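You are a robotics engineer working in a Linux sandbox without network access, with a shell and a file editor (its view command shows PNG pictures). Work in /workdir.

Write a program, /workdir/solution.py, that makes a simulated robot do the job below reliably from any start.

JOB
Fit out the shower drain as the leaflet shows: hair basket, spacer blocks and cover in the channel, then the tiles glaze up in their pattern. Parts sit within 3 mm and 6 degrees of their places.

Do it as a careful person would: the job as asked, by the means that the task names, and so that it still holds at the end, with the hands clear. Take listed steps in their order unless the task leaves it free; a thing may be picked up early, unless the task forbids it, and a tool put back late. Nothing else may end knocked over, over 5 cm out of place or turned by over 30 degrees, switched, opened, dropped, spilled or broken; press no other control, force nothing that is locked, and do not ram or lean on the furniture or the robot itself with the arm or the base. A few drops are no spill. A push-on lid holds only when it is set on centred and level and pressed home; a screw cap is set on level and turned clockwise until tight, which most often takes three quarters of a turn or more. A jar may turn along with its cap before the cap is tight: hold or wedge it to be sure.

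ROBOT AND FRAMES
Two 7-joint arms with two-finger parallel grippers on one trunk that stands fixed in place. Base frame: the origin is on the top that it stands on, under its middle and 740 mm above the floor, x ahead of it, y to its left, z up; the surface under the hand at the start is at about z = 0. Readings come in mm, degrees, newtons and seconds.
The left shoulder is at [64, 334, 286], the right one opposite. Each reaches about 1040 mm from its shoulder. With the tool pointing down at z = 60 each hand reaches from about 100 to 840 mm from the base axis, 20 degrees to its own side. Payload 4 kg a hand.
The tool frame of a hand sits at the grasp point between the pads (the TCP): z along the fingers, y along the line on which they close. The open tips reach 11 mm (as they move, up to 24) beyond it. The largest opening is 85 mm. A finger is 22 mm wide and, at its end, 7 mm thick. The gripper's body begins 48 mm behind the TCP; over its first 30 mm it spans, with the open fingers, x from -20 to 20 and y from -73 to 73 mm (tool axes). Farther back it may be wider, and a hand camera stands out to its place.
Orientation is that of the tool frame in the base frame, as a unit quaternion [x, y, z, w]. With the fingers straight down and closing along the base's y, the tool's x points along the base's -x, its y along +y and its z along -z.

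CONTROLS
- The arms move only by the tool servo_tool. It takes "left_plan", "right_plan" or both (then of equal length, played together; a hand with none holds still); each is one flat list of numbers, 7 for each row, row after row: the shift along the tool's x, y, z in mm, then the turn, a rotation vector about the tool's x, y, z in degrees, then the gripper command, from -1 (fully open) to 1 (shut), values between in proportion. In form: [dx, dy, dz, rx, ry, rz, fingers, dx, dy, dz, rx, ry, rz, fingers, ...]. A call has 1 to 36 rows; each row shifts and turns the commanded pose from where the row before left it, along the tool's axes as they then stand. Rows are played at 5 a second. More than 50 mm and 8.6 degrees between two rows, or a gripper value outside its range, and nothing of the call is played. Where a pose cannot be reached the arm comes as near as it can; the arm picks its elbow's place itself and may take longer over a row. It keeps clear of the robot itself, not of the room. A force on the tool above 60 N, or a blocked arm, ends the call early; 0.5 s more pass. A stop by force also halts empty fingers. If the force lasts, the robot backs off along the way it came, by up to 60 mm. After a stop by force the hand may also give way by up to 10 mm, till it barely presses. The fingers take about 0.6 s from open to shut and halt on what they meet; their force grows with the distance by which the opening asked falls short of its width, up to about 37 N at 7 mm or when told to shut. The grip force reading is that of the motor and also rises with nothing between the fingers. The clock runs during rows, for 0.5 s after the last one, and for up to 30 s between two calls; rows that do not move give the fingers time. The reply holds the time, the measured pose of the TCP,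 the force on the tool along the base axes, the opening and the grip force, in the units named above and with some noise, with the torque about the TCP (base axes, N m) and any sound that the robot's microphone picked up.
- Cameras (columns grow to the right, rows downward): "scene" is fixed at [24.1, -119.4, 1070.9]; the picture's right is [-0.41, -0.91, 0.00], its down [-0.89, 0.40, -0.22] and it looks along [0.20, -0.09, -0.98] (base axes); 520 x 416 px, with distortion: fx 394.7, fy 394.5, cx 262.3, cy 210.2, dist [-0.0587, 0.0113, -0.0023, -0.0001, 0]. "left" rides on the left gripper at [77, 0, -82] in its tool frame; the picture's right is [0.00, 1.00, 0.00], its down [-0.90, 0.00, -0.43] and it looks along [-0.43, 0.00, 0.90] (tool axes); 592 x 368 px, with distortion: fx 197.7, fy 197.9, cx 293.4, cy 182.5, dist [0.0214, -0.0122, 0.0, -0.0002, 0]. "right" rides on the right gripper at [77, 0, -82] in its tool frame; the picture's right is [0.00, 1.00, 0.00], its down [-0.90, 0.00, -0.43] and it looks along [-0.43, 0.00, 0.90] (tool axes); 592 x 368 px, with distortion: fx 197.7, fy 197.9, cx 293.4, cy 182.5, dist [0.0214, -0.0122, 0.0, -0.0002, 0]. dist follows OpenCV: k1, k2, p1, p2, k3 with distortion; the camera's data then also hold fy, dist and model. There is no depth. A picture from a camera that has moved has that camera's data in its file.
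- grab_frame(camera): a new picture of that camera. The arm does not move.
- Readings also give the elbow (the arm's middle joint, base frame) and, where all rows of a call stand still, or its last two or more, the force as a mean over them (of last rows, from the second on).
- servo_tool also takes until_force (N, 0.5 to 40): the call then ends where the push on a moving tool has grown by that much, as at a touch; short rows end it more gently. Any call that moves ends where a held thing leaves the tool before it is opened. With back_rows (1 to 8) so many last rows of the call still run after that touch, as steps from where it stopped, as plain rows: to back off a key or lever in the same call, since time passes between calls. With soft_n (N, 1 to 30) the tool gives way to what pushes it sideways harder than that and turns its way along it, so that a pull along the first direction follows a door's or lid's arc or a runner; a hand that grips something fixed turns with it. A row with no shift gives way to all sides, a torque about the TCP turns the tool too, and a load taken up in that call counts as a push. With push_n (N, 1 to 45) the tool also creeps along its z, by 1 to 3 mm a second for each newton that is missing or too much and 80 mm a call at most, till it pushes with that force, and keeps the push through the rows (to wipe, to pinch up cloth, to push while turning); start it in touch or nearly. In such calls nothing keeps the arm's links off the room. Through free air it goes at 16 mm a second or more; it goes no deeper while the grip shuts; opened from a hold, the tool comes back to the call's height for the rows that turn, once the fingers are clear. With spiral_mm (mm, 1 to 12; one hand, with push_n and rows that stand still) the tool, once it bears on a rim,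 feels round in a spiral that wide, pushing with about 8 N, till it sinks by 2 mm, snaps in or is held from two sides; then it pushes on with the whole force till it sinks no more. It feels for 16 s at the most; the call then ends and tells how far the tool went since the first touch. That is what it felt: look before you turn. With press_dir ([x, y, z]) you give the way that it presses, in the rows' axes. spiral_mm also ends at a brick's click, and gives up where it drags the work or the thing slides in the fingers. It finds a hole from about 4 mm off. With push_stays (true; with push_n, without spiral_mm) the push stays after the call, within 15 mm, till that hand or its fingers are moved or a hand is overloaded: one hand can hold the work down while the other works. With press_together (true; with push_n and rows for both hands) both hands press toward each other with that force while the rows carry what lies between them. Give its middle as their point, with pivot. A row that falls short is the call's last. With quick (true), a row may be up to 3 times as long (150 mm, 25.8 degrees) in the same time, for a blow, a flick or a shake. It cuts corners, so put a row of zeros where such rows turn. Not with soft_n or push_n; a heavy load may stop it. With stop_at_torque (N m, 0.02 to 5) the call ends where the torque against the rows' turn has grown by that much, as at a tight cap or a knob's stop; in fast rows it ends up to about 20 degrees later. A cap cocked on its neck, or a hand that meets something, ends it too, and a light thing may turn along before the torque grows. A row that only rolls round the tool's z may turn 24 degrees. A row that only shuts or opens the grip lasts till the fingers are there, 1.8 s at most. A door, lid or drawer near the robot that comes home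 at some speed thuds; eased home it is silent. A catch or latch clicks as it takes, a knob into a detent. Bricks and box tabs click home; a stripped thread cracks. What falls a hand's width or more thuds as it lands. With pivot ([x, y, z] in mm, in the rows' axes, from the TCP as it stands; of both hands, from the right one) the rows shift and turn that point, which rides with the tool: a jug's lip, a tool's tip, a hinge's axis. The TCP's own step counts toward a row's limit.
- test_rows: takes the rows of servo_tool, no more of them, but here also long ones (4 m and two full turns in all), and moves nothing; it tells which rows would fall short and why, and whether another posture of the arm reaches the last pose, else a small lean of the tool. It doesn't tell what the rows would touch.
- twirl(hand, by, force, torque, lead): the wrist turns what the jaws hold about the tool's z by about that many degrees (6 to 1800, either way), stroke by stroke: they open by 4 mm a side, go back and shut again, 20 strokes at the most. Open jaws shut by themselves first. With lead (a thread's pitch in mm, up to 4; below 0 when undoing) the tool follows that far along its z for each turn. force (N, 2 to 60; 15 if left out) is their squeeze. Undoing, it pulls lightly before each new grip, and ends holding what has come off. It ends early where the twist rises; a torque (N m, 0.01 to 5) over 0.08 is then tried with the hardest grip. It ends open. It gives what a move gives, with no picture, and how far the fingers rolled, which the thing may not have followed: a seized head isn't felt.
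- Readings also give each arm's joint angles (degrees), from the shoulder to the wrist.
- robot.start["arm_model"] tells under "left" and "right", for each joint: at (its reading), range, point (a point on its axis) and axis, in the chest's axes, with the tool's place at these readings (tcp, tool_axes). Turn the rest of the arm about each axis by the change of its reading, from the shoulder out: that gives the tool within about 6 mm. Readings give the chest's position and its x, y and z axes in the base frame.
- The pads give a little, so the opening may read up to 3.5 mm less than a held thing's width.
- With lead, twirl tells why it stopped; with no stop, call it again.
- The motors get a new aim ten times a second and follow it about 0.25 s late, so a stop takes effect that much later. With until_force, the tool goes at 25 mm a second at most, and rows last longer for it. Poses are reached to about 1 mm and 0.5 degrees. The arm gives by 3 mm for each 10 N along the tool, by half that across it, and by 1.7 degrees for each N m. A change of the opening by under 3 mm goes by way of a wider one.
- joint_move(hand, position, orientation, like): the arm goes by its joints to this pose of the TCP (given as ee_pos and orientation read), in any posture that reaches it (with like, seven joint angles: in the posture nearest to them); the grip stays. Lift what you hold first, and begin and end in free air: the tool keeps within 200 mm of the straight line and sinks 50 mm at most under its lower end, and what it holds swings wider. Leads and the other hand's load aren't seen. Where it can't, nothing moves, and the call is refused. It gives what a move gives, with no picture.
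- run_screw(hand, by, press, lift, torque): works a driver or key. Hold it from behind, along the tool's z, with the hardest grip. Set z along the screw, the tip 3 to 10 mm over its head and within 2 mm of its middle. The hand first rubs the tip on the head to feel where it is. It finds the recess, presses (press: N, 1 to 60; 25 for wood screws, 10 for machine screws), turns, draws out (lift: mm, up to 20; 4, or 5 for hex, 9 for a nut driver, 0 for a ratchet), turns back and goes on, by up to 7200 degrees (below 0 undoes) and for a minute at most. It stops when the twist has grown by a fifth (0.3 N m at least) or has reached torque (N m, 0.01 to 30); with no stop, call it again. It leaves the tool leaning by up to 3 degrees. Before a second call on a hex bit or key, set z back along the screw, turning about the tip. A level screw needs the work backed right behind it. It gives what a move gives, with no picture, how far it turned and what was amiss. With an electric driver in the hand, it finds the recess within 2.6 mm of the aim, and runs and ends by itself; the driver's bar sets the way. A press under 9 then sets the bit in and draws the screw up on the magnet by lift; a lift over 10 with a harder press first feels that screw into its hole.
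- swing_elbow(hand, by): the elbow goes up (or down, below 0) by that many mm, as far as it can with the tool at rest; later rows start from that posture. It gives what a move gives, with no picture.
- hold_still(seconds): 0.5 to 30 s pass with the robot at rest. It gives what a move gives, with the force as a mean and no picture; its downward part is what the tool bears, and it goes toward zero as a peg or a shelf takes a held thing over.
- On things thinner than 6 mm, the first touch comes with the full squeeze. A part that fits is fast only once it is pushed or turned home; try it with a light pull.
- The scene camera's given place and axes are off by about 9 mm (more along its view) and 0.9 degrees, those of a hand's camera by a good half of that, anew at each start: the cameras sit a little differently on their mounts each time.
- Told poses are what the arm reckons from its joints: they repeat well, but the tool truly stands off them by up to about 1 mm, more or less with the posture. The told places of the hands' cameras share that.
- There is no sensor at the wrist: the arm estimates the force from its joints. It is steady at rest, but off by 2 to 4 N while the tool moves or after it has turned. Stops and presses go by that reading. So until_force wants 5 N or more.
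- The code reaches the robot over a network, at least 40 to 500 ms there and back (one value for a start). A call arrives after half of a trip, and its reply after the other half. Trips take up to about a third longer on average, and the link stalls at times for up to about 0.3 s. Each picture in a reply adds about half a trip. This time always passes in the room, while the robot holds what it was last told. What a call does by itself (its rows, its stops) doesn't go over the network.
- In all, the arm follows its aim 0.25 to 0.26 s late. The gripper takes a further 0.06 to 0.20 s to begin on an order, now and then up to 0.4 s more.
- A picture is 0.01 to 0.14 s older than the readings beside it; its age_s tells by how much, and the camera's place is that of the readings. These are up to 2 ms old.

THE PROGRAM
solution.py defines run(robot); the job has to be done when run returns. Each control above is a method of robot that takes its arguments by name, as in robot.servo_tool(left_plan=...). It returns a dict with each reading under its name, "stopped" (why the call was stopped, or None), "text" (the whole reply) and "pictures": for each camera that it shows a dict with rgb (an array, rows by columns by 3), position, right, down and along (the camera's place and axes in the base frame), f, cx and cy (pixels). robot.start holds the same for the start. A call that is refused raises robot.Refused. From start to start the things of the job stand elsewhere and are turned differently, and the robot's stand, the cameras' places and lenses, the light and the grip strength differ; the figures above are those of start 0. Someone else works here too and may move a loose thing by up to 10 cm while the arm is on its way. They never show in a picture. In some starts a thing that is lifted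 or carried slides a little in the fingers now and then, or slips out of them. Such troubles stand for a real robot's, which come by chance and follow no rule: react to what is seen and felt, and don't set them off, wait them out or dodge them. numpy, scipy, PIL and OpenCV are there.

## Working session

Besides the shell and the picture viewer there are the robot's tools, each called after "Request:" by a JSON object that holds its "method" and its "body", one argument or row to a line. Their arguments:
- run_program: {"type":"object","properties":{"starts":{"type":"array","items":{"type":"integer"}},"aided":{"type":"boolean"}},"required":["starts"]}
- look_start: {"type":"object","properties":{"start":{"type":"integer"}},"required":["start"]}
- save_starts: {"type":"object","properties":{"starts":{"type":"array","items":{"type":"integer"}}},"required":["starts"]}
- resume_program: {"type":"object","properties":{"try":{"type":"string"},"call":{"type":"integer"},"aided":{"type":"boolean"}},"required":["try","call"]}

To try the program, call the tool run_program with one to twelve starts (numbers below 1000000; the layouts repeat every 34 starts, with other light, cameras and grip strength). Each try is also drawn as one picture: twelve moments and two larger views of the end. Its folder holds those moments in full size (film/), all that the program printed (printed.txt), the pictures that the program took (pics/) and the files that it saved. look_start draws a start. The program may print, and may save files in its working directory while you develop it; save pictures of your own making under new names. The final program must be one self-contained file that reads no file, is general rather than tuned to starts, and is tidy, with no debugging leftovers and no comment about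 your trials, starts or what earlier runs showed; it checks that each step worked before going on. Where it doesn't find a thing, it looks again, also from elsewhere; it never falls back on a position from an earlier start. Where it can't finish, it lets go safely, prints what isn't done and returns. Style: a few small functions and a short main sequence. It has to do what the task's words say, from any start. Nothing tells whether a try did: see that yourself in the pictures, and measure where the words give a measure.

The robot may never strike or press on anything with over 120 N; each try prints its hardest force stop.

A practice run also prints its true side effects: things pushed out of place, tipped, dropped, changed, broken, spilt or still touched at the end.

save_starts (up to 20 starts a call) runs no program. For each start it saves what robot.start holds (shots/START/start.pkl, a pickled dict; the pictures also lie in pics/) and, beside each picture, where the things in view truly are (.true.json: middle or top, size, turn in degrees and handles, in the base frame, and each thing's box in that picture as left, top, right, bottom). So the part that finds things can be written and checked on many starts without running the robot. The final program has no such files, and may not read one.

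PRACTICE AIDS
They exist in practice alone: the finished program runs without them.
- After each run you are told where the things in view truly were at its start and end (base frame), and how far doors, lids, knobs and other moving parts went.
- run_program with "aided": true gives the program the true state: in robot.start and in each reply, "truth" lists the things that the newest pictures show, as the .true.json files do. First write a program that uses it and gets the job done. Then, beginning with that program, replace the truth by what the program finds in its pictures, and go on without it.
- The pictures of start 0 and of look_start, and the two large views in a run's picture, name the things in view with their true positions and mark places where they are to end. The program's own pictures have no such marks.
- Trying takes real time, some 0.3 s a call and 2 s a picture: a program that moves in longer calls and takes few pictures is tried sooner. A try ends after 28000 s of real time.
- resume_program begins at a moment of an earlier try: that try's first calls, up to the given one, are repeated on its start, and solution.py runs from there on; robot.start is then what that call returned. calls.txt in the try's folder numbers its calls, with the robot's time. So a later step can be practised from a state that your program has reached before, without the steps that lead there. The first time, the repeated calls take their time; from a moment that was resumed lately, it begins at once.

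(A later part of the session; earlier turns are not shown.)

```bash
cd /workdir/dev/src; cat g_plan.py h_act.py
```

```text
# ---------------------------------------------------------------- choosing how to move a part

TILTS = np.array([0, -10, 10, -17, 17, -24, 24, -31, 31, -38, 38])
TILT_COST = (TILTS / np.where(TILTS < 0, 25, 21)) ** 2
RELAY_COST, DRAG_COST, PLAY, HOVER_Z = 3.0, 4.0, 10.0, 100.0


@dataclass
class Way:
    """One hand's way of taking a part to a pose; without a width it drags the part."""
    cost: float
    hand: str = ''
    width: float = 0.0
    hold: np.ndarray = None     # the tool in the part's frame
    start: np.ndarray = None
    goal: np.ndarray = None
    final: bool = False
    up: tuple = UP              # the line along which the hand comes and goes

    def lift(self, height):
        return shift(*np.multiply(self.up, height))

    @property
    def slack(self):
        """Ones for the shifts and the turn that the fingers leave free, in the part's axes."""
        closing = np.round(abs(self.hold[:3, 1]))
        return np.r_[1 - closing, closing]


def headroom(pose):
    """The height that lifts a part over all that lies about."""
    return max(HOVER_Z - pose[2, 3], 35)


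def awkwardness(hand, tools, opening, solids):
    """A cost for each path of tool poses (first axis), infinite where the arm cannot take it."""
    q, room = inverse(hand, tools)
    room = room.min(0)
    parked = arm_solids(other(hand), inverse(other(hand), PARK[other(hand)])[0])
    gap = np.zeros(room.shape)
    gap[room > 2] = clearance(hand, q[:, room > 2], hand_balls(opening),
                              POST + parked + solids).min((0, -1))
    cost = 3 / room.clip(2) + 8 / (gap.clip(0) + 1) + abs(q[0, ..., 6]) / 400
    return np.where(gap > 1, cost, np.inf)


def holds(grip, width, turns):
    """Tool poses in a part's frame, for each tilt about the closing line and each turn."""
    slope = np.sin(np.radians(TILTS))[:, None]
    return (turn('z', turns) @ grip @ shift(14 * slope, 0, 11 * abs(slope))
            @ pointing_down(0, TILTS[:, None]) @ shift(z=-tip_reach(width)))


def efforts(scene, part, pose, turns):
    """Cost of holding a part at a pose, by grip, hand, tilt and turn."""
    path = shift(z=np.linspace(0, headroom(pose), 5))[:, None, None] @ pose
    solids = scene.around(part, pose)
    return TILT_COST[:, None] / 2 + [
        [awkwardness(hand, path @ holds(grip, width, turns), width + PLAY, solids) for hand in SIDE]
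        for grip, width in part.kind.grips]


def room_for(scene, part, pose):
    """The gap between a part at a pose and all else."""
    solids = POST + scene.solids(part) + [arm_solids(hand, np.zeros(7))[0] for hand in SIDE]
    points = Thing(part.kind, pose).points
    return min(solid.distance(points).min() for solid in solids)


def free_spots(scene, part):
    """Poses on the table at which a part can be set down for a change of grip."""
    yaws = np.arange(0, max(part.kind.symmetry, 1), 45)
    poses = [flat(x, y, 0, yaw) for x, y in scene.spots for yaw in yaws]
    return [pose for pose in poses if room_for(scene, part, pose) > 22]


def carry(kind, start, here, turns, goal, there, seats):
    """The easiest way between two poses with these efforts."""
    costs = here.min(-1) + there.min(-1)
    grip, hand, tilt = choice = np.unravel_index(costs.argmin(), costs.shape)
    place, width = kind.grips[grip]
    return Way(costs.min(), list(SIDE)[hand], width, holds(place, width, [0])[tilt, 0],
               start @ turn('z', turns[here[choice].argmin()]),
               goal @ turn('z', seats[there[choice].argmin()]))


def touches(part):
    """Poses of a shut hand whose lowest corner is on the part, and lines to come along."""
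    lean, toward, spin = np.reshape(np.meshgrid(np.arange(0, 50, 8), np.arange(0, 360, 30),
                                                np.arange(0, 360, 30)), (3, -1))
    axes = pointing_down(toward, lean) @ turn('z', spin + toward)
    corner = np.clip(-8 * axes[:, 2, :2], -1, 1) * (11, 7)
    tools = shift(*apply(part.pose, [part.kind.touch])[0]) @ axes @ shift(*-corner.T, -tip_reach(0))
    ups = np.r_[np.tile(UP, (len(tools), 1)), axes[:, :3, 2] / axes[:, 2:3, 2]]
    return np.r_[tools, tools], ups, np.r_[lean, lean + 1]


def drags(scene, part, onward, random):
    """Ways to slide a part to where it is easier to grip; `onward` rates such a pose."""
    goals = []
    for heading in np.radians(np.arange(0, 360, 30)):
        needed = min(4, room_for(scene, part, part.pose) - 0.5)
        for length in (20, 40, 60, 90, 120, 150):
            step = shift(length * np.cos(heading), length * np.sin(heading))
            goal = step @ part.pose
            if (room_for(scene, part, goal) < needed
                    or np.linalg.norm(scene.spots - goal[:2, 3], axis=1).min() > 50):
                break
            goals.append((onward(goal) + length / 60 + 10 / (room_for(scene, part, goal) + 3), step))
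    goals = sorted((goal for goal in goals if goal[0] < np.inf), key=lambda goal: goal[0])[:12]
    tools, ups, leans = touches(part)
    rise = shift(*np.moveaxis(np.multiply.outer(np.linspace(0, HOVER_Z, 7), ups), -1, 0)) @ tools
    solids = scene.around(part, part.pose)
    for hand in SIDE if goals else ():
        start = awkwardness(hand, rise, 0, solids) + (leans / 25) ** 2 + random(len(tools))
        best = np.argsort(start)[:60]
        for rest, step in goals if start.min() < np.inf else ():
            across = from_steps(np.outer((0.25, 0.5, 0.75), to_steps(step)))[:, None] @ tools[best]
            costs = start[best] + awkwardness(hand, np.r_[across, step @ rise[:, best]], 0, solids)
            k = best[costs.argmin()]
            yield Way(DRAG_COST + costs.min() / 2 + rest, hand, 0, inv(part.pose) @ tools[k],
                      part.pose, step @ part.pose, up=ups[k])


def plan(scene, part, target, doubt):
    """The next step toward a target: carry it there, change the grip first, or drag it free.

    `doubt` shuffles the choice, so that a step that failed is tried in another way.
    """
    kind, generator = part.kind, np.random.default_rng(doubt)
    turns = np.arange(0, 360, kind.symmetry or 30)
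    seats = turns[::2] if kind is TILE else turns

    def random(shape):
        return min(doubt, 3) * generator.random(shape)

    def finish(pose, costs):
        return carry(kind, pose, costs, turns, target, there, seats)

    def onward(pose):
        costs = efforts(scene, part, pose, turns)
        return min(finish(pose, costs).cost, costs.min() + RELAY_COST + 2)

    here, there = efforts(scene, part, part.pose, turns), efforts(scene, part, target, seats)
    here += random(here.shape)
    there += random(there.shape) / 2 + 1.5 * TILT_COST[:, None]
    there[1:] = np.inf
    best = finish(part.pose, here)
    best.final = True
    for spot in free_spots(scene, part) if best.cost > here.min() + RELAY_COST else ():
        between = efforts(scene, part, spot, turns)
        way = carry(kind, part.pose, here, turns, spot, between, turns)
        way.cost += (finish(spot, between).cost + RELAY_COST + apart(spot, target) / 1000
                     + random(None))
        best = min(best, way, key=lambda way: way.cost)
    if kind.touch and abs(part.pose[2, 3]) < 3 and best.cost > there.min() + DRAG_COST + 2:
        best = min([best, *drags(scene, part, onward, random)], key=lambda way: way.cost)
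    if np.isinf(best.cost):
        raise Trouble(f'no hand can bring the {part.name}')
    return best


# ---------------------------------------------------------------- looking closely

@dataclass
class Step:
    """A part, the thing that it goes on, and its pose on that."""
    part: Thing
    base: Thing
    seat: np.ndarray
    tolerance: float = 4.5      # a part in a hole, on pins or in a cell cannot be far off
    felt: bool = False          # whether the part was felt to go right down

    @property
    def target(self):
        return self.base.pose @ self.seat

    @property
    def done(self):
        error = inv(self.target) @ self.part.pose
        swing = 120 * abs(error[1, 0]) if self.part.kind is COVER else 0
        return self.felt and np.linalg.norm(error[:3, 3]) + swing < self.tolerance


def recognise(scene, thing, views, spread):
    """Correct a thing's pose by a narrow or a wide fit; tell whether the pictures bear it out."""
    kind, screens = thing.kind, scene.solids(thing)
    poses = [fit(kind, thing.pose, views, widen * spread, screens) for widen in (1, 2.5)]
    beliefs = [belief(kind, pose, views, screens, groups=1) for pose in poses]
    best = np.argmax(np.multiply(beliefs, [match(kind, pose, views, screens) for pose in poses]))
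    if beliefs[best] > POSSIBLE:
        thing.pose = poses[best]
    return beliefs[best] > POSSIBLE


def look_round(scene, centre, sides, distances, hands=tuple(SIDE)):
    """Pictures of a place from several sides."""
    yaw, tilt, distance = np.reshape(np.meshgrid(np.arange(0, 360, 30), (0, -20, 20), distances),
                                     (3, -1))
    tools = shift(*centre) @ pointing_down(yaw, tilt) @ shift(-30, 0, -distance)
    solids = scene.tall() + [box(2000, 2000, -100, LOW_THINGS + 10)]
    costs = np.array([awkwardness(hand, tools[None], WIDE_OPEN, solids) for hand in hands])
    costs += abs(tilt) / 20 + distance / 200
    views = []
    for _ in range(sides):
        hand, k = np.unravel_index(costs.argmin(), costs.shape)
        arm = scene.arms[hands[hand]]
        if costs.min() < np.inf and scene.park(scene.arms[other(arm.hand)]):
            arm.fingers(WIDE_OPEN)
            if scene.move(arm, tools[k]):
                views.append(scene.look(arm))
        costs[:, np.cos(np.radians(yaw - yaw[k])) > 0.4] += 100
        costs[hand] -= 1
    return views


def gauge(scene, thing, hand):
    """Measure the channel or cover with one hand, for the hands' reckonings differ a little."""
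    views = look_round(scene, (*thing.pose[:2, 3], RIM_Z), 3, (80, 130), [hand])
    recognise(scene, thing, views, thing.kind.spread(1.5))
    thing.gauged[hand] = thing.pose
    return views


def search(scene, step, views, seated, astray):
    """The likeliest pose of a part: flat on the table or, if asked, in its seat or astray."""
    part, screens = step.part, scene.solids()
    kind, twins = part.kind, scene.every(part.kind, part.colour)
    for view in views:
        view.uncover(scene.tall() + [solid for twin in twins for solid in twin.solids])
    found = candidates(scene, kind, views, REACH, kind.spread(2))
    if seated:
        pose = fit(kind, step.target, views, kind.spread(1.5), screens)
        sure = belief(kind, pose, views, screens, groups=1 if kind is BASKET else 3)
        found.append((sure, Thing(kind, pose, colour_of(kind, pose, views, screens))))
    corners = scene.every(CHANNEL)[0].points[:, :2]
    on_channel = np.c_[corners.min(0) - 40, corners.max(0) + 40].ravel()
    for area, z in [(REACH, 3)] + [(on_channel, z) for z in (46, 55, 65, 75)] if astray else ():
        found += [(sure - 0.05, thing) for sure, thing
                  in candidates(scene, kind, views, area, kind.spread(3, 4, 3), z, most=6)]
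    found = [(sure, thing.pose) for sure, thing in found
             if sure > LIKELY and thing.colour == part.colour and stands_free(scene, thing)]
    return max(found, key=lambda entry: entry[0], default=(0, None))[1]


def find_again(scene, step):
    """Look for a part round its last known place, over the whole table and round its seat."""
    part = step.part
    scene.things.remove(part)
    views = look_round(scene, part.pose[:3, 3], 3, (170, 250))
    pose = search(scene, step, views, step.felt, False)
    if pose is None:
        views += overview(scene, OFFSETS[0])
        pose = search(scene, step, views, step.felt, False)
    if pose is None:
        views = look_round(scene, step.target[:3, 3], 4, (110, 190)) + views
        pose = search(scene, step, views, True, True)
    if pose is None:
        pose = search(scene, step, overview(scene, OFFSETS[1]) + views[:4], True, True)
    scene.things.append(part)
    if pose is None:
        raise Trouble(f'the {part.name} is nowhere to be seen')
    part.pose = pose


# ---------------------------------------------------------------- handling the parts

NUDGES = [(0, 0), (1.2, 0), (-1.2, 0), (0, 1.2), (0, -1.2),
          (1.3, 1.3), (-1.3, -1.3), (1.3, -1.3), (-1.3, 1.3), (2.4, 0), (-2.4, 0)]
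ENTRY = {BASKET: 34, SPACER: 10, COVER: 2, TILE: 4.5}       # the depth of each part's seat


def holding(arm, way):
    return way.width - 5 < arm.opening < way.width + 4


def withdraw(arm, way):
    """Lift the hand clear of all that lies about."""
    tips = arm.tool @ shift(z=tip_reach(arm.opening))
    arm.slide(way.lift(max(HOVER_Z + 6 - tips[2, 3], 1)) @ arm.tool, 15)


def approach(scene, arm, part, way):
    """Come down to just over a part, and look at it twice on the way."""
    part.pose = way.start
    arm.fingers(way.width and way.width + PLAY)
    scene.travel(arm, way.lift(headroom(part.pose)) @ part.pose @ way.hold)
    for height in (22, 9):
        view = scene.look(arm)
        hidden = any(solid.hides(view.camera[:3, 3], part.points).mean() > 0.3 for solid in POST)
        if not (hidden or recognise(scene, part, [view], part.kind.spread(1.5))):
            raise Trouble(f'the {part.name} is not where it was')
        if not arm.steer(way.lift(height) @ part.pose @ way.hold, 5, until_force=10):
            raise Trouble(f'the way down to the {part.name} is blocked')


def drag(scene, arm, part, way):
    """Press on a part with the shut fingers and slide it along the table."""
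    stroke = way.goal @ inv(way.start)
    approach(scene, arm, part, way)
    arm.steer(way.lift(-3) @ part.pose @ way.hold, 2, until_force=5)
    arm.slide(stroke @ arm.tool, 4, push_n=7, press_dir=(-arm.tool[2, :3]).tolist())
    part.pose = stroke @ part.pose
    withdraw(arm, way)
    if not recognise(scene, part, [scene.look(arm)], part.kind.spread(4)):
        raise Trouble(f'the {part.name} did not follow the fingers')


def pick_up(scene, arm, part, way):
    """Grip a part and lift it; gives its pose in the tool's frame."""
    approach(scene, arm, part, way)
    if not arm.steer(part.pose @ way.hold, 3, until_force=7):
        raise Trouble(f'the fingers do not get round the {part.name}')
    arm.fingers(way.width - 10)
    offset = from_steps(way.slack * to_steps(way.hold @ inv(arm.tool) @ part.pose))
    if holding(arm, way):
        arm.slide(shift(z=headroom(part.pose)) @ arm.tool, 15)
    else:
        arm.fingers(way.width + PLAY)
    if not holding(arm, way):
        raise Trouble(f'the {part.name} is not in the fingers')
    return inv(way.hold) @ offset


def lower(arm, pose, entry):
    """Lower the tool gently to a pose; tell how far above it the tool was held up."""
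    for height, pace in ((entry + 10, 4), (entry + 1.5, 2), (-2, 1.3)):
        if not arm.steer(shift(z=height) @ pose, pace, until_force=5):
            break
    return arm.tool[2, 3] - pose[2, 3]


def put_down(scene, arm, step, way, in_hand):
    """Bring a held part over its goal and feel it down into place."""
    part, base = step.part, step.base
    seat, entry = inv(base.pose) @ way.goal, ENTRY[part.kind] if way.final else 0
    base.pose = base.gauged.get(arm.hand, base.pose)
    part.pose = arm.tool @ in_hand
    arrived = scene.move(arm, shift(z=headroom(way.goal)) @ base.pose @ seat @ inv(in_hand), part)
    if not (arrived and holding(arm, way)):
        raise Trouble(f'the {part.name} did not come over its place')
    view = scene.look(arm)
    in_hand = inv(arm.tool) @ fit(part.kind, arm.tool @ in_hand, [view],
                                  part.kind.spread(0.7) * way.slack)
    part.pose = arm.tool @ in_hand
    if way.final and part.kind is not COVER:
        base.pose = fit(base.kind, base.pose, [view], base.kind.spread(0.5), scene.solids(base))
    for nudge in NUDGES if way.final else NUDGES[:1]:
        held_up = lower(arm, base.pose @ seat @ shift(*nudge) @ inv(in_hand), entry)
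        part.pose = arm.tool @ in_hand
        if not holding(arm, way):
            break
        if held_up < (1.1 if way.final else 8):
            part.pose = flat(*part.pose[:2, 3], way.goal[2, 3], yaw_of(part.pose))
            return
        arm.slide(shift(z=max(entry + 10 - held_up, 3)) @ arm.tool, 4)
    base.gauged.clear()
    raise Trouble(f'the {part.name} does not go down into its place')


def let_go(arm, way):
    """Ease off, open the fingers a little and rise."""
    arm.slide(arm.tool)
    arm.fingers(way.width + 8)
    arm.slide(shift(z=25) @ arm.tool, 6)


def put_back(scene, arm, part, way, in_hand, origin):
    """Set a held part down where it was taken from."""
    arm.slide(shift(z=headroom(arm.tool @ in_hand)) @ arm.tool, 10)
    part.pose = arm.tool @ in_hand
    scene.move(arm, shift(z=headroom(origin)) @ origin @ inv(in_hand), part)
    drop = (arm.tool @ in_hand)[2, 3] - origin[2, 3]
    arm.slide(shift(z=-drop - 2) @ arm.tool, 4, until_force=6)
    let_go(arm, way)


def carry_over(scene, arm, step, way):
    """Take a part to the way's goal; if it will not go there, put it back."""
    part = step.part
    in_hand = pick_up(scene, arm, part, way)
    origin, step.felt = part.pose, False
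    part.gauged.clear()
    try:
        put_down(scene, arm, step, way, in_hand)
    except Trouble:
        if holding(arm, way):
            put_back(scene, arm, part, way, in_hand, origin)
        part.pose = origin
        raise
    let_go(arm, way)
    step.felt = way.final
    if not recognise(scene, part, [scene.look(arm)], part.kind.spread(0.7)):
        raise Trouble(f'the {part.name} is not seen where it was put')


# ---------------------------------------------------------------- the job

def leaflet_steps(scene):
    """The steps in the leaflet's order."""
    channel, cover = scene.every(CHANNEL)[0], scene.every(COVER)[0]
    steps = [Step(scene.every(BASKET)[0], channel, shift(z=BASKET_Z))]
    steps += [Step(spacer, channel, flat(side * PIN_X, 0, FLOOR_Z, 90))
              for spacer, side in zip(scene.every(SPACER, 'orange'), (1, -1))]
    steps += [Step(cover, channel, shift(z=COVER_Z), tolerance=1.1)]
    steps += [Step(tile, cover, shift(side * (rank + 0.5) * CELL_PITCH, 0, CELL_FLOOR))
              for rank, colour in enumerate(PATTERN)
              for tile, side in zip(scene.every(TILE, colour), (1, -1))]
    return steps


def advance(scene, step, way):
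    """Carry out one planned move of a part."""
    arm = scene.arms[way.hand]
    try:
        if way.width:
            carry_over(scene, arm, step, way)
        else:
            drag(scene, arm, step.part, way)
    finally:
        withdraw(arm, way)
    if way.final and step.part.kind is COVER:
        gauge(scene, step.part, way.hand)
        step.tolerance += 0.3


def fit_in(scene, step):
    """Bring a part to its seat, whatever it takes in grips, drags and fresh looks."""
    doubt = 0
    for _ in range(12):
        if step.done:
            return
        way = plan(scene, step.part, step.target, doubt)
        if way.final and way.hand not in step.base.gauged:
            gauge(scene, step.base, way.hand)
            way = plan(scene, step.part, step.target, doubt)
        try:
            advance(scene, step, way)
        except Trouble:
            doubt += 1
            find_again(scene, step)
    if not step.done:
        raise Trouble(f'the {step.part.name} does not sit in its place')


def inspect(scene, steps):
    """Look over the tiled cover and set right what is amiss."""
    cover, *tiling = [step for step in steps if step.part.kind in (COVER, TILE)]
    hand = next(iter(cover.base.gauged), 'right')
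    views = gauge(scene, cover.part, hand)
    cover.base.pose, cover.tolerance = cover.base.gauged.get(hand, cover.base.pose), 3.2
    for step in tiling:
        if not recognise(scene, step.part, views, TILE.spread(1)):
            find_again(scene, step)
    for step in [cover] + tiling:
        fit_in(scene, step)


def run(robot):
    scene, steps = Scene(robot), []
    try:
        survey(scene)
        steps = leaflet_steps(scene)
        for step in steps:
            fit_in(scene, step)
        inspect(scene, steps)
    except Trouble as trouble:
        undone = ', '.join(step.part.name for step in steps if not step.felt) or 'the check'
        print(f'Stopped: {trouble}. Not done: {undone if steps else "the whole job"}.')
    for arm in scene.arms.values():
        scene.park(arm)
```

```bash
cd /workdir/dev; cat tail_debug.py load.py show.py t33.py t32.py t26.py t9.py build.sh
```

```text
# ================================================================ dev hooks
import pickle, time, traceback
np.set_printoptions(precision=2, suppress=True, linewidth=200)
LOG = []; STATE = {}
def P6(T): return '(%.1f %.1f %.1f | %.1f)' % (*T[:3, 3], yaw_of(T))
def T_(): return '%6.1f' % STATE['scene'].shared['t']
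_Scene_init = Scene.__init__
def _init(self, robot): _Scene_init(self, robot); STATE['scene'] = self
Scene.__init__ = _init
_View_init = View.__init__
def _vinit(self, arm, picture, blockers):
    _View_init(self, arm, picture, blockers); sc = STATE['scene']; self.number = len(LOG)
    LOG.append(dict(hand=arm.hand, pic=picture, shared={k: v for k, v in sc.shared.items() if k not in ('pictures', 'truth', 'text')}, mount=arm.mount.copy(),
                    truth=sc.shared.get('truth'), things=[(t.kind.name, t.colour, t.pose.copy()) for t in sc.things], fits=[]))
View.__init__ = _vinit
def note(scene, thing, view, before, ok):
    LOG[view.number]['fits'].append((thing.kind.name, before, thing.pose.copy(), ok, None, [(t.kind.name, t.pose.copy()) for t in scene.things if t is not thing]))
_look = Scene.look
def _slook(self, arm):
    robot = self.robot
    class Spy:
        def grab_frame(_, **k):
            r = robot.grab_frame(**k); self.shared['truth'] = r.get('truth'); return r
    self.robot = Spy()
    try: return _look(self, arm)
    finally: self.robot = robot
Scene.look = _slook
_recognise = recognise
def recognise(scene, thing, views, *a, **k):
    before = thing.pose.copy(); ok = _recognise(scene, thing, views, *a, **k)
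    s = support(thing.kind, thing.pose, views, scene.solids(thing))
    print(T_(), ' v' + ','.join(str(v.number) for v in views), views and views[0].arm.hand[0], thing.name, ok, P6(thing.pose), 'd', to_steps(inv(before) @ thing.pose)[[0, 1, 5]], s, truth(thing.name, thing.pose))
    for v in views: note(scene, thing, v, before, ok)
    return ok
_put_down = put_down
def truth(name, near):
    tr = [t for t in STATE['scene'].shared.get('truth') or [] if name.split()[-1] in t['name'] and 'leaflet' not in t['name']]
    tr = sorted(tr, key=lambda t: np.linalg.norm(np.array(t['centre']) - near[:3, 3]))
    return '' if not tr else 'TRUE %s %s %s' % (tr[0]['centre'], tr[0]['yaw'], 'tilt %s' % tr[0].get('tilt'))
def put_down(scene, arm, step, way, in_hand):
    STATE.update(step=step, way=way, in_hand=in_hand, g=step.base.gauged.get(arm.hand, step.base.pose), n=0, seat=inv(step.base.pose) @ way.goal)
    _put_down(scene, arm, step, way, in_hand)
_lower = lower
def lower(arm, pose, entry):
    step, way, g = STATE['step'], STATE['way'], STATE['g']; part = step.part
    if STATE['n'] == 0:
        STATE['held'] = inv(arm.tool) @ part.pose
        LOG[-1]['fits'].append((part.kind.name, arm.tool @ STATE['in_hand'], part.pose.copy(), True, None, []))
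        print(T_(), ' v%d' % (len(LOG) - 1), 'held', part.name, P6(part.pose), 'dx %.2f' % np.linalg.norm((inv(STATE['in_hand']) @ STATE['held'])[:3, 3]), 'base moved', to_steps(inv(g) @ step.base.pose)[[0, 1, 5]], truth(part.name, part.pose))
    STATE['n'] += 1
    up = _lower(arm, pose, entry)
    at = arm.tool @ STATE['held']; S = STATE['seat']; side = np.sign((inv(g @ S) @ arm.tool @ arm.mount)[:2, 3].round(-2) + 0)
    print(T_(), 'TRY', STATE['n'], arm.hand[0], part.name, 'up %.1f' % up, 'local', to_steps(inv(step.base.pose @ S) @ at)[[0, 1, 5]], 'gauge', to_steps(inv(g @ S) @ at)[:2], 'cam', side, 'cell %.0f' % (inv(g @ S) @ g)[0, 3])
    return up
_call = Arm.call
def _acall(self, control, aim, **arguments):
    ok = _call(self, control, aim, **arguments); sh = self.shared
    if 'position' not in arguments or not ok:
        print(T_(), '   ', self.hand[0], 'ok ' if ok else 'NO ', self.tool[:3, 3], 'miss', self.tool[:3, 3] - aim[:3, 3], 'op %.1f' % self.opening, 'F', self.reading('wrist_force'), (sh['stopped'] or '')[:90], 'G' if 'until_force' in arguments else '')
    return ok
Arm.call = _acall
_plan = plan
def plan(scene, part, target, doubt):
    c = _plan(scene, part, target, doubt)
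    print(T_(), 'PLAN', part.name, P6(part.pose), '->', P6(c.goal), c.hand, 'tilt %.0f lean %.0f cost %.1f' % (np.degrees(np.arcsin(-c.hold[2, 0])), np.degrees(np.arccos(min(1,-c.hold[2, 2]))), c.cost), getattr(c, 'width', ''), getattr(c, 'final', ''), 'doubt', doubt)
    return c
_survey = survey
def survey(scene):
    _survey(scene); print(T_(), 'surveyed', len(LOG))
    for t in scene.things: print('found', t.name, P6(t.pose))
_Trouble_init = Trouble.__init__
def _tinit(self, *a): _Trouble_init(self, *a); print(T_(), 'TROUBLE', *a)
Trouble.__init__ = _tinit
_done = Step.done.fget
def done(self):
    ok = _done(self); e = inv(self.target) @ self.part.pose
    if np.linalg.norm(e[:3, 3]) < 20: print(T_(), 'SEAT', self.part.name, ok, e[:3, 3], 'yaw %.1f tip %.1f' % ((yaw_of(e) + 45) % 90 - 45, np.degrees(np.arccos(min(1, e[2, 2])))))
    return ok
Step.done = property(done)
_find_again = find_again
def find_again(scene, step):
    _find_again(scene, step); part = step.part; print(T_(), 'FOUND', part.name, P6(part.pose), part.pose[2, :3])
import builtins, io
LINES = []
def print(*a):
    f = io.StringIO(); builtins.print(*a, file=f); LINES.append(f.getvalue())
_run = run
def run(robot):
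    try: _run(robot)
    except Exception: print('CRASH', traceback.format_exc()[-900:])
    finally:
        pickle.dump(LOG, open('full.pkl', 'wb'))
        sc = STATE['scene']
        if sc.every(CHANNEL): print('channel', P6(sc.every(CHANNEL)[0].pose), 'views', len(LOG), 't', T_())
        open('dbg.txt', 'w').write(''.join(LINES))
        builtins.print(''.join(l for l in LINES if any(k in l for k in ('TROUBLE', 'CRASH', 'Stopped', 'views')))[:700])
import pickle,sys,glob,json,time
sys.path.insert(0,'/workdir/dev')
from view import sheet
exec(''.join(open(f).read() for f in sorted(glob.glob('/workdir/dev/src/*.py'))))
def truth_of(i):
    th={}
    for c in ('scene','left','right'):
        for t in json.load(open(f'/workdir/shots/{i%34}/pics/000_{c}.true.json'))['things']: th[(t['name'],tuple(t['centre']))]=t
    return list(th.values())
def load_survey(path):
    log=pickle.load(open(path,'rb')); shared=dict(log[0][2]); arms={h:Arm(None,h,shared) for h in SIDE}; V=[]
    for h,pic,sh,tr in log:
        shared.update(sh)
        V.append(View(arms[h],pic,POST+arm_solids(h,arms[h].joints)[:2]+arm_solids(other(h),arms[other(h)].joints)))
    return arms,V
def draw(view,items,crop=None,mask=True,screens=()):
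    im=view.rgb.copy()
    if mask: im[view.open==0]=im[view.open==0]//2+np.uint8([60,0,60])
    for kind,pose in items:
        e,_=visible(kind,pose,view,screens)
        if len(e):
            for p in view.pixels(apply(pose,e[:,:3])): cv2.circle(im,(int(p[0]*16),int(p[1]*16)),10,(255,0,0) if kind is not SPACER else (0,0,255),-1,cv2.LINE_AA,4)
    return im[::-1,::-1]
np.set_printoptions(precision=2,suppress=True,linewidth=200)
def survey_of(st):
    import os
    arms,V=load_survey(sorted(glob.glob(f'/workdir/runs/*_start{st}/log.pkl'))[-1]); f=f'/workdir/dev/mount{st}.pkl'
    if not os.path.exists(f):
        for h in SIDE: calibrate(arms[h],[v for v in V if v.arm.hand==h])
        pickle.dump({h:arms[h].mount for h in SIDE},open(f,'wb'))
    m=pickle.load(open(f,'rb'))
    for h in SIDE: arms[h].mount=m[h]
    for v in V: v.uncover([])
    return arms,V
KINDS={k.name:k for k in (TILE,SPACER,BASKET,COVER,CHANNEL,LEAFLET)}
def load_full(run):
    log=pickle.load(open(f'/workdir/runs/{run}/full.pkl','rb')); shared=dict(log[0]['shared']); V=[]; arms={}
    for h in SIDE:
        e=[e for e in log if e['hand']==h][0]; shared.update(e['shared']); shared['pictures']={h:e['pic']}; arms[h]=Arm(None,h,shared)
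    for e in log:
        shared.update(e['shared']); h=e['hand']
        v=View(arms[h],e['pic'],POST+arm_solids(h,arms[h].joints)[:2]+arm_solids(other(h),arms[other(h)].joints)); v.entry=e; V.append(v)
        if np.ndim(e['mount'])==2: arms[h].mount=e['mount']
    for v in V: v.uncover([s for k,c,p in v.entry['things'] if k=='leaflet' for s in Thing(LEAFLET,p).solids])
    return arms,V
def show_fits(v,crop=None):
    im=v.rgb.copy(); im[v.open==0]=im[v.open==0]//2+np.uint8([40,0,40])
    for name,before,after,ok,a,others in v.entry['fits']:
        sc=[s for k,p in others for s in Thing(KINDS[k],p).solids]
        e,_=visible(KINDS[name],after,v,sc)
        if len(e):
            for p in v.pixels(apply(after,e[:,:3])): cv2.circle(im,(int(p[0]*16),int(p[1]*16)),14,(255,0,0) if ok else (255,0,255),-1,cv2.LINE_AA,4)
    im=np.ascontiguousarray(im[::-1,::-1]); 
    return im if crop is None else im[crop[0]:crop[1],crop[2]:crop[3]]
def plot(xs,curves,title='',w=260,h=220,lo=0,hi=255,marks=()):
    im=np.full((h,w,3),255,np.uint8); X=lambda x:(x-xs[0])/(xs[-1]-xs[0])*(w-1)
    for x in range(int(np.ceil(xs[0])),int(xs[-1])+1):
        cv2.line(im,(int(X(x)),0),(int(X(x)),h),(150,150,150) if x%5==0 else (228,228,228))
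        if x%5==0: cv2.putText(im,str(x),(int(X(x))+1,h-4),0,.4,(0,0,0))
    for m in marks: cv2.line(im,(int(X(m)),15),(int(X(m)),h-15),(255,0,255))
    for c,col in zip(curves,[(220,0,0),(0,150,0),(0,0,220),(0,0,0)]):
        cv2.polylines(im,[np.int32(np.c_[X(xs),h-1-(np.array(c)-lo)/(hi-lo)*(h-1)]*16)],False,col,1,cv2.LINE_AA,4)
    cv2.putText(im,title,(3,12),0,.42,(0,0,0)); cv2.rectangle(im,(0,0),(w-1,h-1),(0,0,0)); return im
exec(open('/workdir/dev/load.py').read())
arms,V=load_full(sys.argv[1]); ims=[]
full='f' in sys.argv[2:]
for k in [a for a in sys.argv[2:] if a!='f']:
    im=np.ascontiguousarray(show_fits(V[int(k)],None if full else (120,736,312,872))); cv2.putText(im,k,(5,30),0,1,(0,255,255),2); ims.append(im)
sheet(ims,2 if full else 3,s=0.62 if full else 0.85)
exec(open('/workdir/dev/load.py').read())
ims=[]
for a in sys.argv[1:]:
    run,ks=a.split(':'); arms,V=load_full(run)
    for k in ks.split(','):
        im=np.ascontiguousarray(show_fits(V[int(k)],(130,480,420,770))); cv2.putText(im,run[-2:]+':'+k,(5,30),0,.7,(0,255,255),2); ims.append(im)
sheet(ims,3,s=1.3)
exec(open('/workdir/dev/load.py').read())
log=pickle.load(open('/workdir/runs/011_start8/full.pkl','rb')); e=log[19]; q0=np.array(e['shared']['left_joint angles']); print(q0)
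things=[Thing(KINDS[k],p,c) for k,c,p in e['things']]
tool=forward('left',q0)[3]; load=Thing(BASKET,flat(58.3,-103.3,69.4,90))
goal=flat(294.8,-383.9,100,119.9)@inv(load.pose)@tool; q1,room=inverse('left',goal); print(q1,room)
pts=apply(inv(tool),load.points[::2]); balls=np.r_[hand_balls(14),np.c_[pts,np.zeros(len(pts))]]
S=POST+[s for t in things if t.kind is LEAFLET for s in t.solids]+arm_solids('right',np.array(e['shared']['right_joint angles']))+[box(2000,2000,-100,80)]
for k,s in enumerate(S): print(k,clearance('left',sweep(q0,q1),balls,[s])[::6].round())
print(route('left',q0,q1,balls,S))
for c,q in detours('left',q0): print(c,clearance('left',sweep(q0,q),balls,S).min().round(1),clearance('left',sweep(q,q1),balls,S).min().round(1),end=' | ')
exec(open('/workdir/dev/load.py').read())
for run in sys.argv[1:]:
    arms,V=load_full(run); V=V[:11]
    for h in SIDE: calibrate(arms[h],[v for v in V if v.arm.hand==h])
    sc=Scene.__new__(Scene); sc.things=[]
    for v in V: v.uncover([])
    t=time.time(); c=candidates(sc,LEAFLET,V,FAR_SIDE,LEAFLET.spread(2),most=40)
    print(run,sorted({('%.2f'%s,*th.pose[:2,3].round()) for s,th in c})[::-1],'%.0fs'%(time.time()-t))
    print(take_stock(sc,V),'%.0fs'%(time.time()-t))
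    print(' '.join('%s %.2f'%(th.name[:8],belief(th.kind,th.pose,V,sc.solids(th))) for th in sc.things))
exec(open('/workdir/dev/load.py').read())
class R: pass
def truth_scene(st):
    r=R(); r.start=pickle.load(open(f'/workdir/shots/{st}/start.pkl','rb')); sc=Scene(r); tr=truth_of(st)
    jet={22:(594,237),29:(594,237)}.get(st) or [t for t in tr if t['name']=='jet leaflet'][0]['centre']
    sc.things.append(Thing(CHANNEL,flat(jet[0]-299,jet[1]-620,0,90)))
    sc.things.append(Thing(LEAFLET,flat(jet[0]-100,jet[1])))
    for t in tr:
        P=flat(*t['centre'][:2],0,t['yaw']); n=t['name']
        if n=='drain leaflet': sc.things.append(Thing(LEAFLET,P@turn('z',90)@shift(-100)))
        if n=='drain cover': sc.things.append(Thing(COVER,P))
        if n=='hair basket': sc.things.append(Thing(BASKET,P))
        if n=='spacer block': sc.things.append(Thing(SPACER,P@turn('z',90),'orange'))
        if 'tile' in n: sc.things.append(Thing(TILE,P,n.split()[0]))
    places = [thing.pose[:2, 3] for thing in sc.things if thing.kind is not LEAFLET]
    between = np.round([(a + b) / 2 for a in places for b in places], -1)
    sc.spots = between[np.unique(between // 45, axis=0, return_index=True)[1]]
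    sc.ceiling=LOW_THINGS
    return sc
if __name__=='__main__':
  for st in (map(int,sys.argv[1:]) if sys.argv[1:] else range(34)):
    sc=truth_scene(st); C=sc.things[0].pose; t=time.time()
    jobs=[(sc.every(BASKET)[0],C@shift(z=12))]+[(p,C@flat(s*PIN_X,0,46,90)) for p,s in zip(sc.every(SPACER,'orange'),(1,-1))]+[(sc.every(COVER)[0],C@shift(z=60))]
    for k,c in enumerate(PATTERN): jobs+=[(p,C@shift(s*(k+.5)*49,0,63)) for p,s in zip(sc.every(TILE,c),(1,-1))]
    out=f'{st:2d} {C[:2,3]} '
    for p,T in jobs:
        out+=' '+(p.colour if p.kind is TILE else p.kind.name)[0].upper()+':'
        for i in range(3):
            try: c=plan(sc,p,T,0)
            except Trouble: out+='FAIL'; break
            tilt=np.degrees(np.arcsin(-c.hold[2,0])); out+=(f'{c.hand[0]}{tilt:.0f}' if c.width else f'DRAG[{c.hand[0]}{np.degrees(np.arccos(-c.hold[2,2])):.0f} {np.int32(c.goal[:2,3]-p.pose[:2,3])} {c.cost:.0f}]')+('x' if c.width==58 else '')+('' if c.final else '>'); p.pose=c.goal
            if c.final: break
        p.pose=T
    print(out,'%.1fs'%(time.time()-t))
#!/bin/bash
cd /workdir; cat dev/src/*.py "$@" > solution.py; python3 -c "import ast;ast.parse(open('solution.py').read())"; wc -l solution.py
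```

```bash
cd /workdir/runs/012_start102; ls -la . pics film | head -80; cat calls.txt | cut -c1-200; cat printed.txt 2>/dev/null | head
```

```text
.:
total 1660
drwxr-xr-x  4 agent agent    4096 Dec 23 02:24 .
drwxr-xr-x 36 agent agent    4096 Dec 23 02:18 ..
-rw-r--r--  1 agent agent     576 Jan  1  1970 calls.txt
drwxr-xr-x  2 agent agent    4096 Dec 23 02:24 film
-rw-r--r--  1 agent agent 1612673 Jan  1  1970 film.png
drwxr-xr-x  2 agent agent    4096 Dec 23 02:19 pics
-rw-r--r--  1 agent agent       0 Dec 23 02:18 printed.txt
-rw-r--r--  1 agent agent   65478 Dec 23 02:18 solution.py

film:
total 3512
drwxr-xr-x 2 agent agent   4096 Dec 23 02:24 .
drwxr-xr-x 4 agent agent   4096 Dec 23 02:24 ..
-rw-r--r-- 1 agent agent 319835 Jan  1  1970 00_0s.png
-rw-r--r-- 1 agent agent 296251 Jan  1  1970 01_5s.png
-rw-r--r-- 1 agent agent 279166 Jan  1  1970 02_21s.png
-rw-r--r-- 1 agent agent 295909 Jan  1  1970 03_27s.png
-rw-r--r-- 1 agent agent 287424 Jan  1  1970 04_33s.png
-rw-r--r-- 1 agent agent 288929 Jan  1  1970 05_41s.png
-rw-r--r-- 1 agent agent 288929 Jan  1  1970 06_41s.png
-rw-r--r-- 1 agent agent 292800 Jan  1  1970 07_47s.png
-rw-r--r-- 1 agent agent 296901 Jan  1  1970 08_53s.png
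-rw-r--r-- 1 agent agent 296546 Jan  1  1970 09_59s.png
-rw-r--r-- 1 agent agent 297551 Jan  1  1970 10_69s.png
-rw-r--r-- 1 agent agent 318715 Jan  1  1970 11_69s.png

pics:
total 4600
drwxr-xr-x 2 agent agent   4096 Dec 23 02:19 .
drwxr-xr-x 4 agent agent   4096 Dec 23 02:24 ..
-rw-r--r-- 1 agent agent    269 Jan  1  1970 000_left.json
-rw-r--r-- 1 agent agent 351408 Jan  1  1970 000_left.png
-rw-r--r-- 1 agent agent    259 Jan  1  1970 000_right.json
-rw-r--r-- 1 agent agent 307797 Jan  1  1970 000_right.png
-rw-r--r-- 1 agent agent    275 Jan  1  1970 000_scene.json
-rw-r--r-- 1 agent agent 355561 Jan  1  1970 000_scene.png
-rw-r--r-- 1 agent agent    271 Jan  1  1970 007_right.json
-rw-r--r-- 1 agent agent 308884 Jan  1  1970 007_right.png
-rw-r--r-- 1 agent agent    273 Jan  1  1970 009_right.json
-rw-r--r-- 1 agent agent 325414 Jan  1  1970 009_right.png
-rw-r--r-- 1 agent agent    275 Jan  1  1970 012_right.json
-rw-r--r-- 1 agent agent 305304 Jan  1  1970 012_right.png
-rw-r--r-- 1 agent agent    272 Jan  1  1970 014_right.json
-rw-r--r-- 1 agent agent 300543 Jan  1  1970 014_right.png
-rw-r--r-- 1 agent agent    276 Jan  1  1970 018_right.json
-rw-r--r-- 1 agent agent 319717 Jan  1  1970 018_right.png
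-rw-r--r-- 1 agent agent    274 Jan  1  1970 021_right.json
-rw-r--r-- 1 agent agent 318099 Jan  1  1970 021_right.png
-rw-r--r-- 1 agent agent    275 Jan  1  1970 025_right.json
-rw-r--r-- 1 agent agent 323926 Jan  1  1970 025_right.png
-rw-r--r-- 1 agent agent    271 Jan  1  1970 029_left.json
-rw-r--r-- 1 agent agent 348642 Jan  1  1970 029_left.png
-rw-r--r-- 1 agent agent    268 Jan  1  1970 032_left.json
-rw-r--r-- 1 agent agent 345180 Jan  1  1970 032_left.png
-rw-r--r-- 1 agent agent    271 Jan  1  1970 034_left.json
-rw-r--r-- 1 agent agent 349968 Jan  1  1970 034_left.png
-rw-r--r-- 1 agent agent    276 Jan  1  1970 037_left.json
-rw-r--r-- 1 agent agent 352038 Jan  1  1970 037_left.png
1 1.0 s servo_tool
2 1.7 s servo_tool
3 5.4 s joint_move
4 20.7 s joint_move
5 20.7 s grab_frame
6 24.0 s joint_move
7 24.1 s grab_frame
8 26.7 s joint_move
9 26.8 s grab_frame
10 29.7 s joint_move
11 29.8 s grab_frame
12 33.3 s joint_move
13 36.8 s joint_move
14 36.9 s grab_frame
15 41.0 s joint_move
16 41.1 s grab_frame
17 43.9 s joint_move
18 46.5 s joint_move
19 46.6 s grab_frame
20 48.8 s joint_move
21 52.7 s joint_move
22 52.8 s grab_frame
23 58.6 s joint_move
24 58.6 s grab_frame
25 63.5 s joint_move
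26 63.5 s grab_frame
27 68.7 s joint_move
28 68.8 s grab_frame
```

```bash
cd /workdir/runs; for s in 213 403 433 316 86 50; do echo "== $s"; grep -E 'PLAN|TROUBLE|NO ' 012_start$s/dbg.txt | grep -B2 -E 'get through|come over' | cut -c1-190 | head -24; done
```

```text
== 213
 545.1     r NO  [ 295.3 -407.    91.1] miss [0.23 0.24 2.2 ] op 44.7 F [-1.   0.5 -0.3] stopped in row 7 (right hand): the force on the tool changed by as much as was asked; the  G
 549.9 PLAN white tile (158.3 -398.2 0.0 | -46.2) -> (295.0 -309.0 64.0 | 90.2) left tilt -10 lean 10 cost 2.4 45 True doubt 0
 557.7 TROUBLE the left hand did not get through
 590.4 PLAN white tile (158.2 -398.1 0.0 | -46.4) -> (295.0 -309.0 64.0 | 90.2) left tilt -10 lean 10 cost 3.2 45 True doubt 1
 602.2 TROUBLE the left hand did not get through
 634.5 PLAN white tile (157.8 -398.2 0.0 | -46.5) -> (295.0 -309.0 64.0 | -89.8) left tilt 10 lean 10 cost 3.5 45 True doubt 2
 649.6 TROUBLE the left hand did not get through
 687.1 PLAN white tile (157.7 -398.2 0.0 | -46.3) -> (295.0 -309.0 64.0 | 90.2) left tilt -10 lean 10 cost 4.8 45 True doubt 3
 699.1 TROUBLE the left hand did not get through
 733.0 PLAN white tile (157.9 -398.5 0.0 | -46.2) -> (295.0 -309.0 64.0 | 90.2) left tilt -10 lean 10 cost 3.7 45 True doubt 4
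 744.7 TROUBLE the left hand did not get through
== 403
 170.6     l NO  [ 294.6 -381.6   72.3] miss [-0.01 -1.21  1.7 ] op 13.7 F [-0.6  0.6  1.2] stopped in row 29 (left hand): the force on the tool changed by as much as was asked; the  G
 175.8 PLAN orange spacer block (156.5 -390.6 0.0 | 66.9) -> (430.0 -180.0 0.0 | 135.0) left tilt -38 lean 38 cost 8.7 22 False doubt 0
 183.7 TROUBLE the left hand did not get through
 220.4 PLAN orange spacer block (156.2 -391.0 0.0 | 66.7) -> (430.0 -180.0 0.0 | 135.0) left tilt -38 lean 38 cost 9.1 22 False doubt 1
 238.6 TROUBLE the left hand did not get through
 269.8 PLAN orange spacer block (156.4 -391.4 0.0 | 67.0) -> (400.0 -220.0 0.0 | 45.0) left tilt -38 lean 38 cost 10.3 22 False doubt 2
 288.9 TROUBLE the left hand did not get through
 320.1 PLAN orange spacer block (156.3 -391.0 0.0 | 67.0) -> (176.3 -391.0 0.0 | 67.0) left tilt -7 lean 8 cost 11.2 0 False doubt 3
 342.4 TROUBLE the left hand did not get through
 373.6 PLAN orange spacer block (156.8 -391.1 0.0 | 67.3) -> (380.0 -50.0 0.0 | 180.0) left tilt -38 lean 38 cost 11.0 22 False doubt 4
 395.2 TROUBLE the left hand did not get through
 427.6 PLAN orange spacer block (156.2 -391.0 0.0 | 66.8) -> (230.0 -30.0 0.0 | 135.0) left tilt 38 lean 38 cost 10.9 22 False doubt 5
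 446.3 TROUBLE the left hand did not get through
== 433
 545.0     l NO  [ 184.2 -375.1  123. ] miss [ 2.41  0.68 -6.75] op 0.0 F [ 0.2 -0.4 -0.8]  
 546.4 PLAN green tile (176.7 -379.7 0.0 | 4.3) -> (295.1 -408.4 64.0 | 90.0) left tilt -17 lean 17 cost 3.6 45 True doubt 0
 550.0 TROUBLE the left hand did not get through
 593.0 PLAN green tile (177.2 -380.3 0.0 | 6.1) -> (295.1 -408.4 64.0 | 90.0) left tilt -17 lean 17 cost 4.3 45 True doubt 1
 610.0 TROUBLE the left hand did not get through
 647.2 PLAN green tile (177.4 -380.0 0.0 | 5.2) -> (295.1 -408.4 64.0 | 90.0) left tilt -17 lean 17 cost 5.2 45 True doubt 2
 662.8 TROUBLE the left hand did not get through
 699.9 PLAN green tile (176.6 -379.7 0.0 | 6.0) -> (295.1 -408.4 64.0 | 90.0) left tilt -17 lean 17 cost 6.4 45 True doubt 3
 717.1 TROUBLE the left hand did not get through
 754.3 PLAN green tile (177.5 -380.5 0.0 | 4.3) -> (295.1 -408.4 64.0 | 90.0) left tilt -17 lean 17 cost 6.7 45 True doubt 4
 771.3 TROUBLE the left hand did not get through
 808.5 PLAN green tile (177.2 -379.9 0.0 | 4.8) -> (295.1 -408.4 64.0 | 90.0) left tilt -17 lean 17 cost 7.9 45 True doubt 5
 828.8 TROUBLE the left hand did not get through
 866.0 PLAN green tile (177.1 -380.1 0.0 | 4.8) -> (295.1 -408.4 64.0 | 90.0) left tilt -17 lean 17 cost 7.8 45 True doubt 6
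 886.2 TROUBLE the left hand did not get through
 925.3 PLAN green tile (177.3 -380.7 0.0 | 4.7) -> (295.1 -408.4 64.0 | 90.0) left tilt -17 lean 17 cost 5.2 45 True doubt 7
 940.8 TROUBLE the left hand did not get through
 978.0 PLAN green tile (177.4 -380.6 0.0 | 5.0) -> (295.1 -408.4 64.0 | 90.0) left tilt -17 lean 17 cost 5.4 45 True doubt 8
 995.1 TROUBLE the left hand did not get through
1032.2 PLAN green tile (177.2 -380.0 0.0 | 5.3) -> (295.1 -408.4 64.0 | 90.0) left tilt -17 lean 17 cost 6.7 45 True doubt 9
1049.0 TROUBLE the left hand did not get through
1086.2 PLAN green tile (177.0 -380.3 0.0 | 4.4) -> (295.1 -408.4 64.0 | 90.0) left tilt -17 lean 17 cost 6.1 45 True doubt 10
1103.1 TROUBLE the left hand did not get through
== 316
 438.9     l NO  [ 195.1 -382.   110.3] miss [ 0.57 -0.16 13.7 ] op 53.2 F [0.5 0.6 0.1] stopped in row 6 (left hand): the force on the tool changed by as much as was asked; the c G
 476.0 PLAN green tile (98.2 -160.0 0.0 | 35.2) -> (194.9 -358.4 64.0 | 89.7) left tilt 0 lean 0 cost 1.5 45 True doubt 0
 499.1 TROUBLE the green tile did not come over its place
 541.6 PLAN green tile (98.1 -161.3 0.0 | 34.4) -> (194.9 -358.4 64.0 | 89.7) left tilt 0 lean 0 cost 2.1 45 True doubt 1
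 558.7 TROUBLE the green tile did not come over its place
 568.5     l NO  [  98.2 -162.1   27.6] miss [ 0.  -0.1  2.1] op 44.8 F [-0.1 -2.6  0.6] stopped in row 26 (left hand): the force on the tool changed by as much as was asked; the  G
 605.8 PLAN green tile (98.4 -161.7 0.0 | 34.0) -> (194.9 -358.4 64.0 | 89.7) left tilt 0 lean 0 cost 2.2 45 True doubt 2
 633.7 TROUBLE the green tile did not come over its place
 643.4     l NO  [  98.8 -161.6   27.1] miss [0.3 0.5 2.1] op 44.8 F [-0.9 -1.8  2.6] stopped in row 26 (left hand): the force on the tool changed by as much as was asked; the  G
 681.6 PLAN green tile (98.7 -160.7 0.0 | 34.7) -> (194.9 -358.4 64.0 | -90.3) left tilt 0 lean 0 cost 2.5 45 True doubt 3
 704.6 TROUBLE the green tile did not come over its place
 714.0     l NO  [  98.5 -161.3   27.8] miss [0.3 0.1 2. ] op 44.8 F [ 0.1 -1.6 -1.3] stopped in row 26 (left hand): the force on the tool changed by as much as was asked; the  G
 748.0 PLAN green tile (98.0 -161.5 0.0 | 34.5) -> (194.9 -358.4 64.0 | 89.7) left tilt 0 lean 0 cost 2.2 45 True doubt 4
 775.8 TROUBLE the green tile did not come over its place
 823.6 PLAN green tile (97.6 -160.5 0.0 | 34.6) -> (194.9 -358.4 64.0 | 89.7) left tilt 0 lean 0 cost 2.8 45 True doubt 5
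 850.9 TROUBLE the green tile did not come over its place
 860.7     l NO  [  98.  -161.6   27.4] miss [ 0.3 -0.3  2.1] op 45.2 F [-0.7  0.4  2.5] stopped in row 26 (left hand): the force on the tool changed by as much as was asked; the  G
 899.0 PLAN green tile (97.1 -160.7 0.0 | 34.9) -> (194.9 -358.4 64.0 | 89.7) left tilt 0 lean 0 cost 3.3 45 True doubt 6
 917.4 TROUBLE the green tile did not come over its place
--
1030.2 PLAN white tile (188.2 -141.6 0.0 | -25.9) -> (195.1 -308.5 64.0 | 89.6) left tilt 0 lean 0 cost 1.3 45 True doubt 0
1061.6 PLAN white tile (22.1 -122.3 0.0 | 4.9) -> (194.5 -456.7 64.0 | 89.7) left tilt -17 lean 17 cost 3.0 45 True doubt 0
1084.8 TROUBLE the white tile did not come over its place
1094.7     l NO  [  23.5 -122.6   29.8] miss [-1.5 -0.2  2.1] op 45.2 F [-2.5 -0.7  1.1] stopped in row 26 (left hand): the force on the tool changed by as much as was asked; the  G
== 86
 212.2     l NO  [ 172.9 -392.1  122.1] miss [-0.6   2.98 -6.89] op 0.0 F [ 1.8 -0.2 -1.4]  
 213.4 PLAN orange spacer block (174.1 -413.6 0.0 | 31.7) -> (260.0 -140.0 0.0 | 45.0) left tilt -24 lean 24 cost 7.4 22 False doubt 0
 222.1 TROUBLE the left hand did not get through
== 50
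 890.9     l NO  [ 199.3 -386.7   99.3] miss [ -0.9   -0.4  -29.78] op 0.0 F [-0.5  0.2 -0.9]  
 890.9 PLAN orange spacer block (207.3 -382.8 0.0 | -84.5) -> (197.3 -365.5 0.0 | -84.5) left tilt -7 lean 8 cost 8.2 0 False doubt 0
 893.9 TROUBLE the left hand did not get through
--
1382.0 PLAN white tile (350.0 -166.5 0.0 | -10.8) -> (295.4 -455.3 64.0 | 90.3) right tilt 0 lean 0 cost 1.9 45 True doubt 0
1407.9     r NO  [ 302.3 -448.9  127.2] miss [ 6.93  7.24 -0.1 ] op 35.1 F [-2.8  1.7 -1. ] stopped (right hand): the held thing left the tool; the commanded pose is now the measured 
1407.9 TROUBLE the white tile did not come over its place
```

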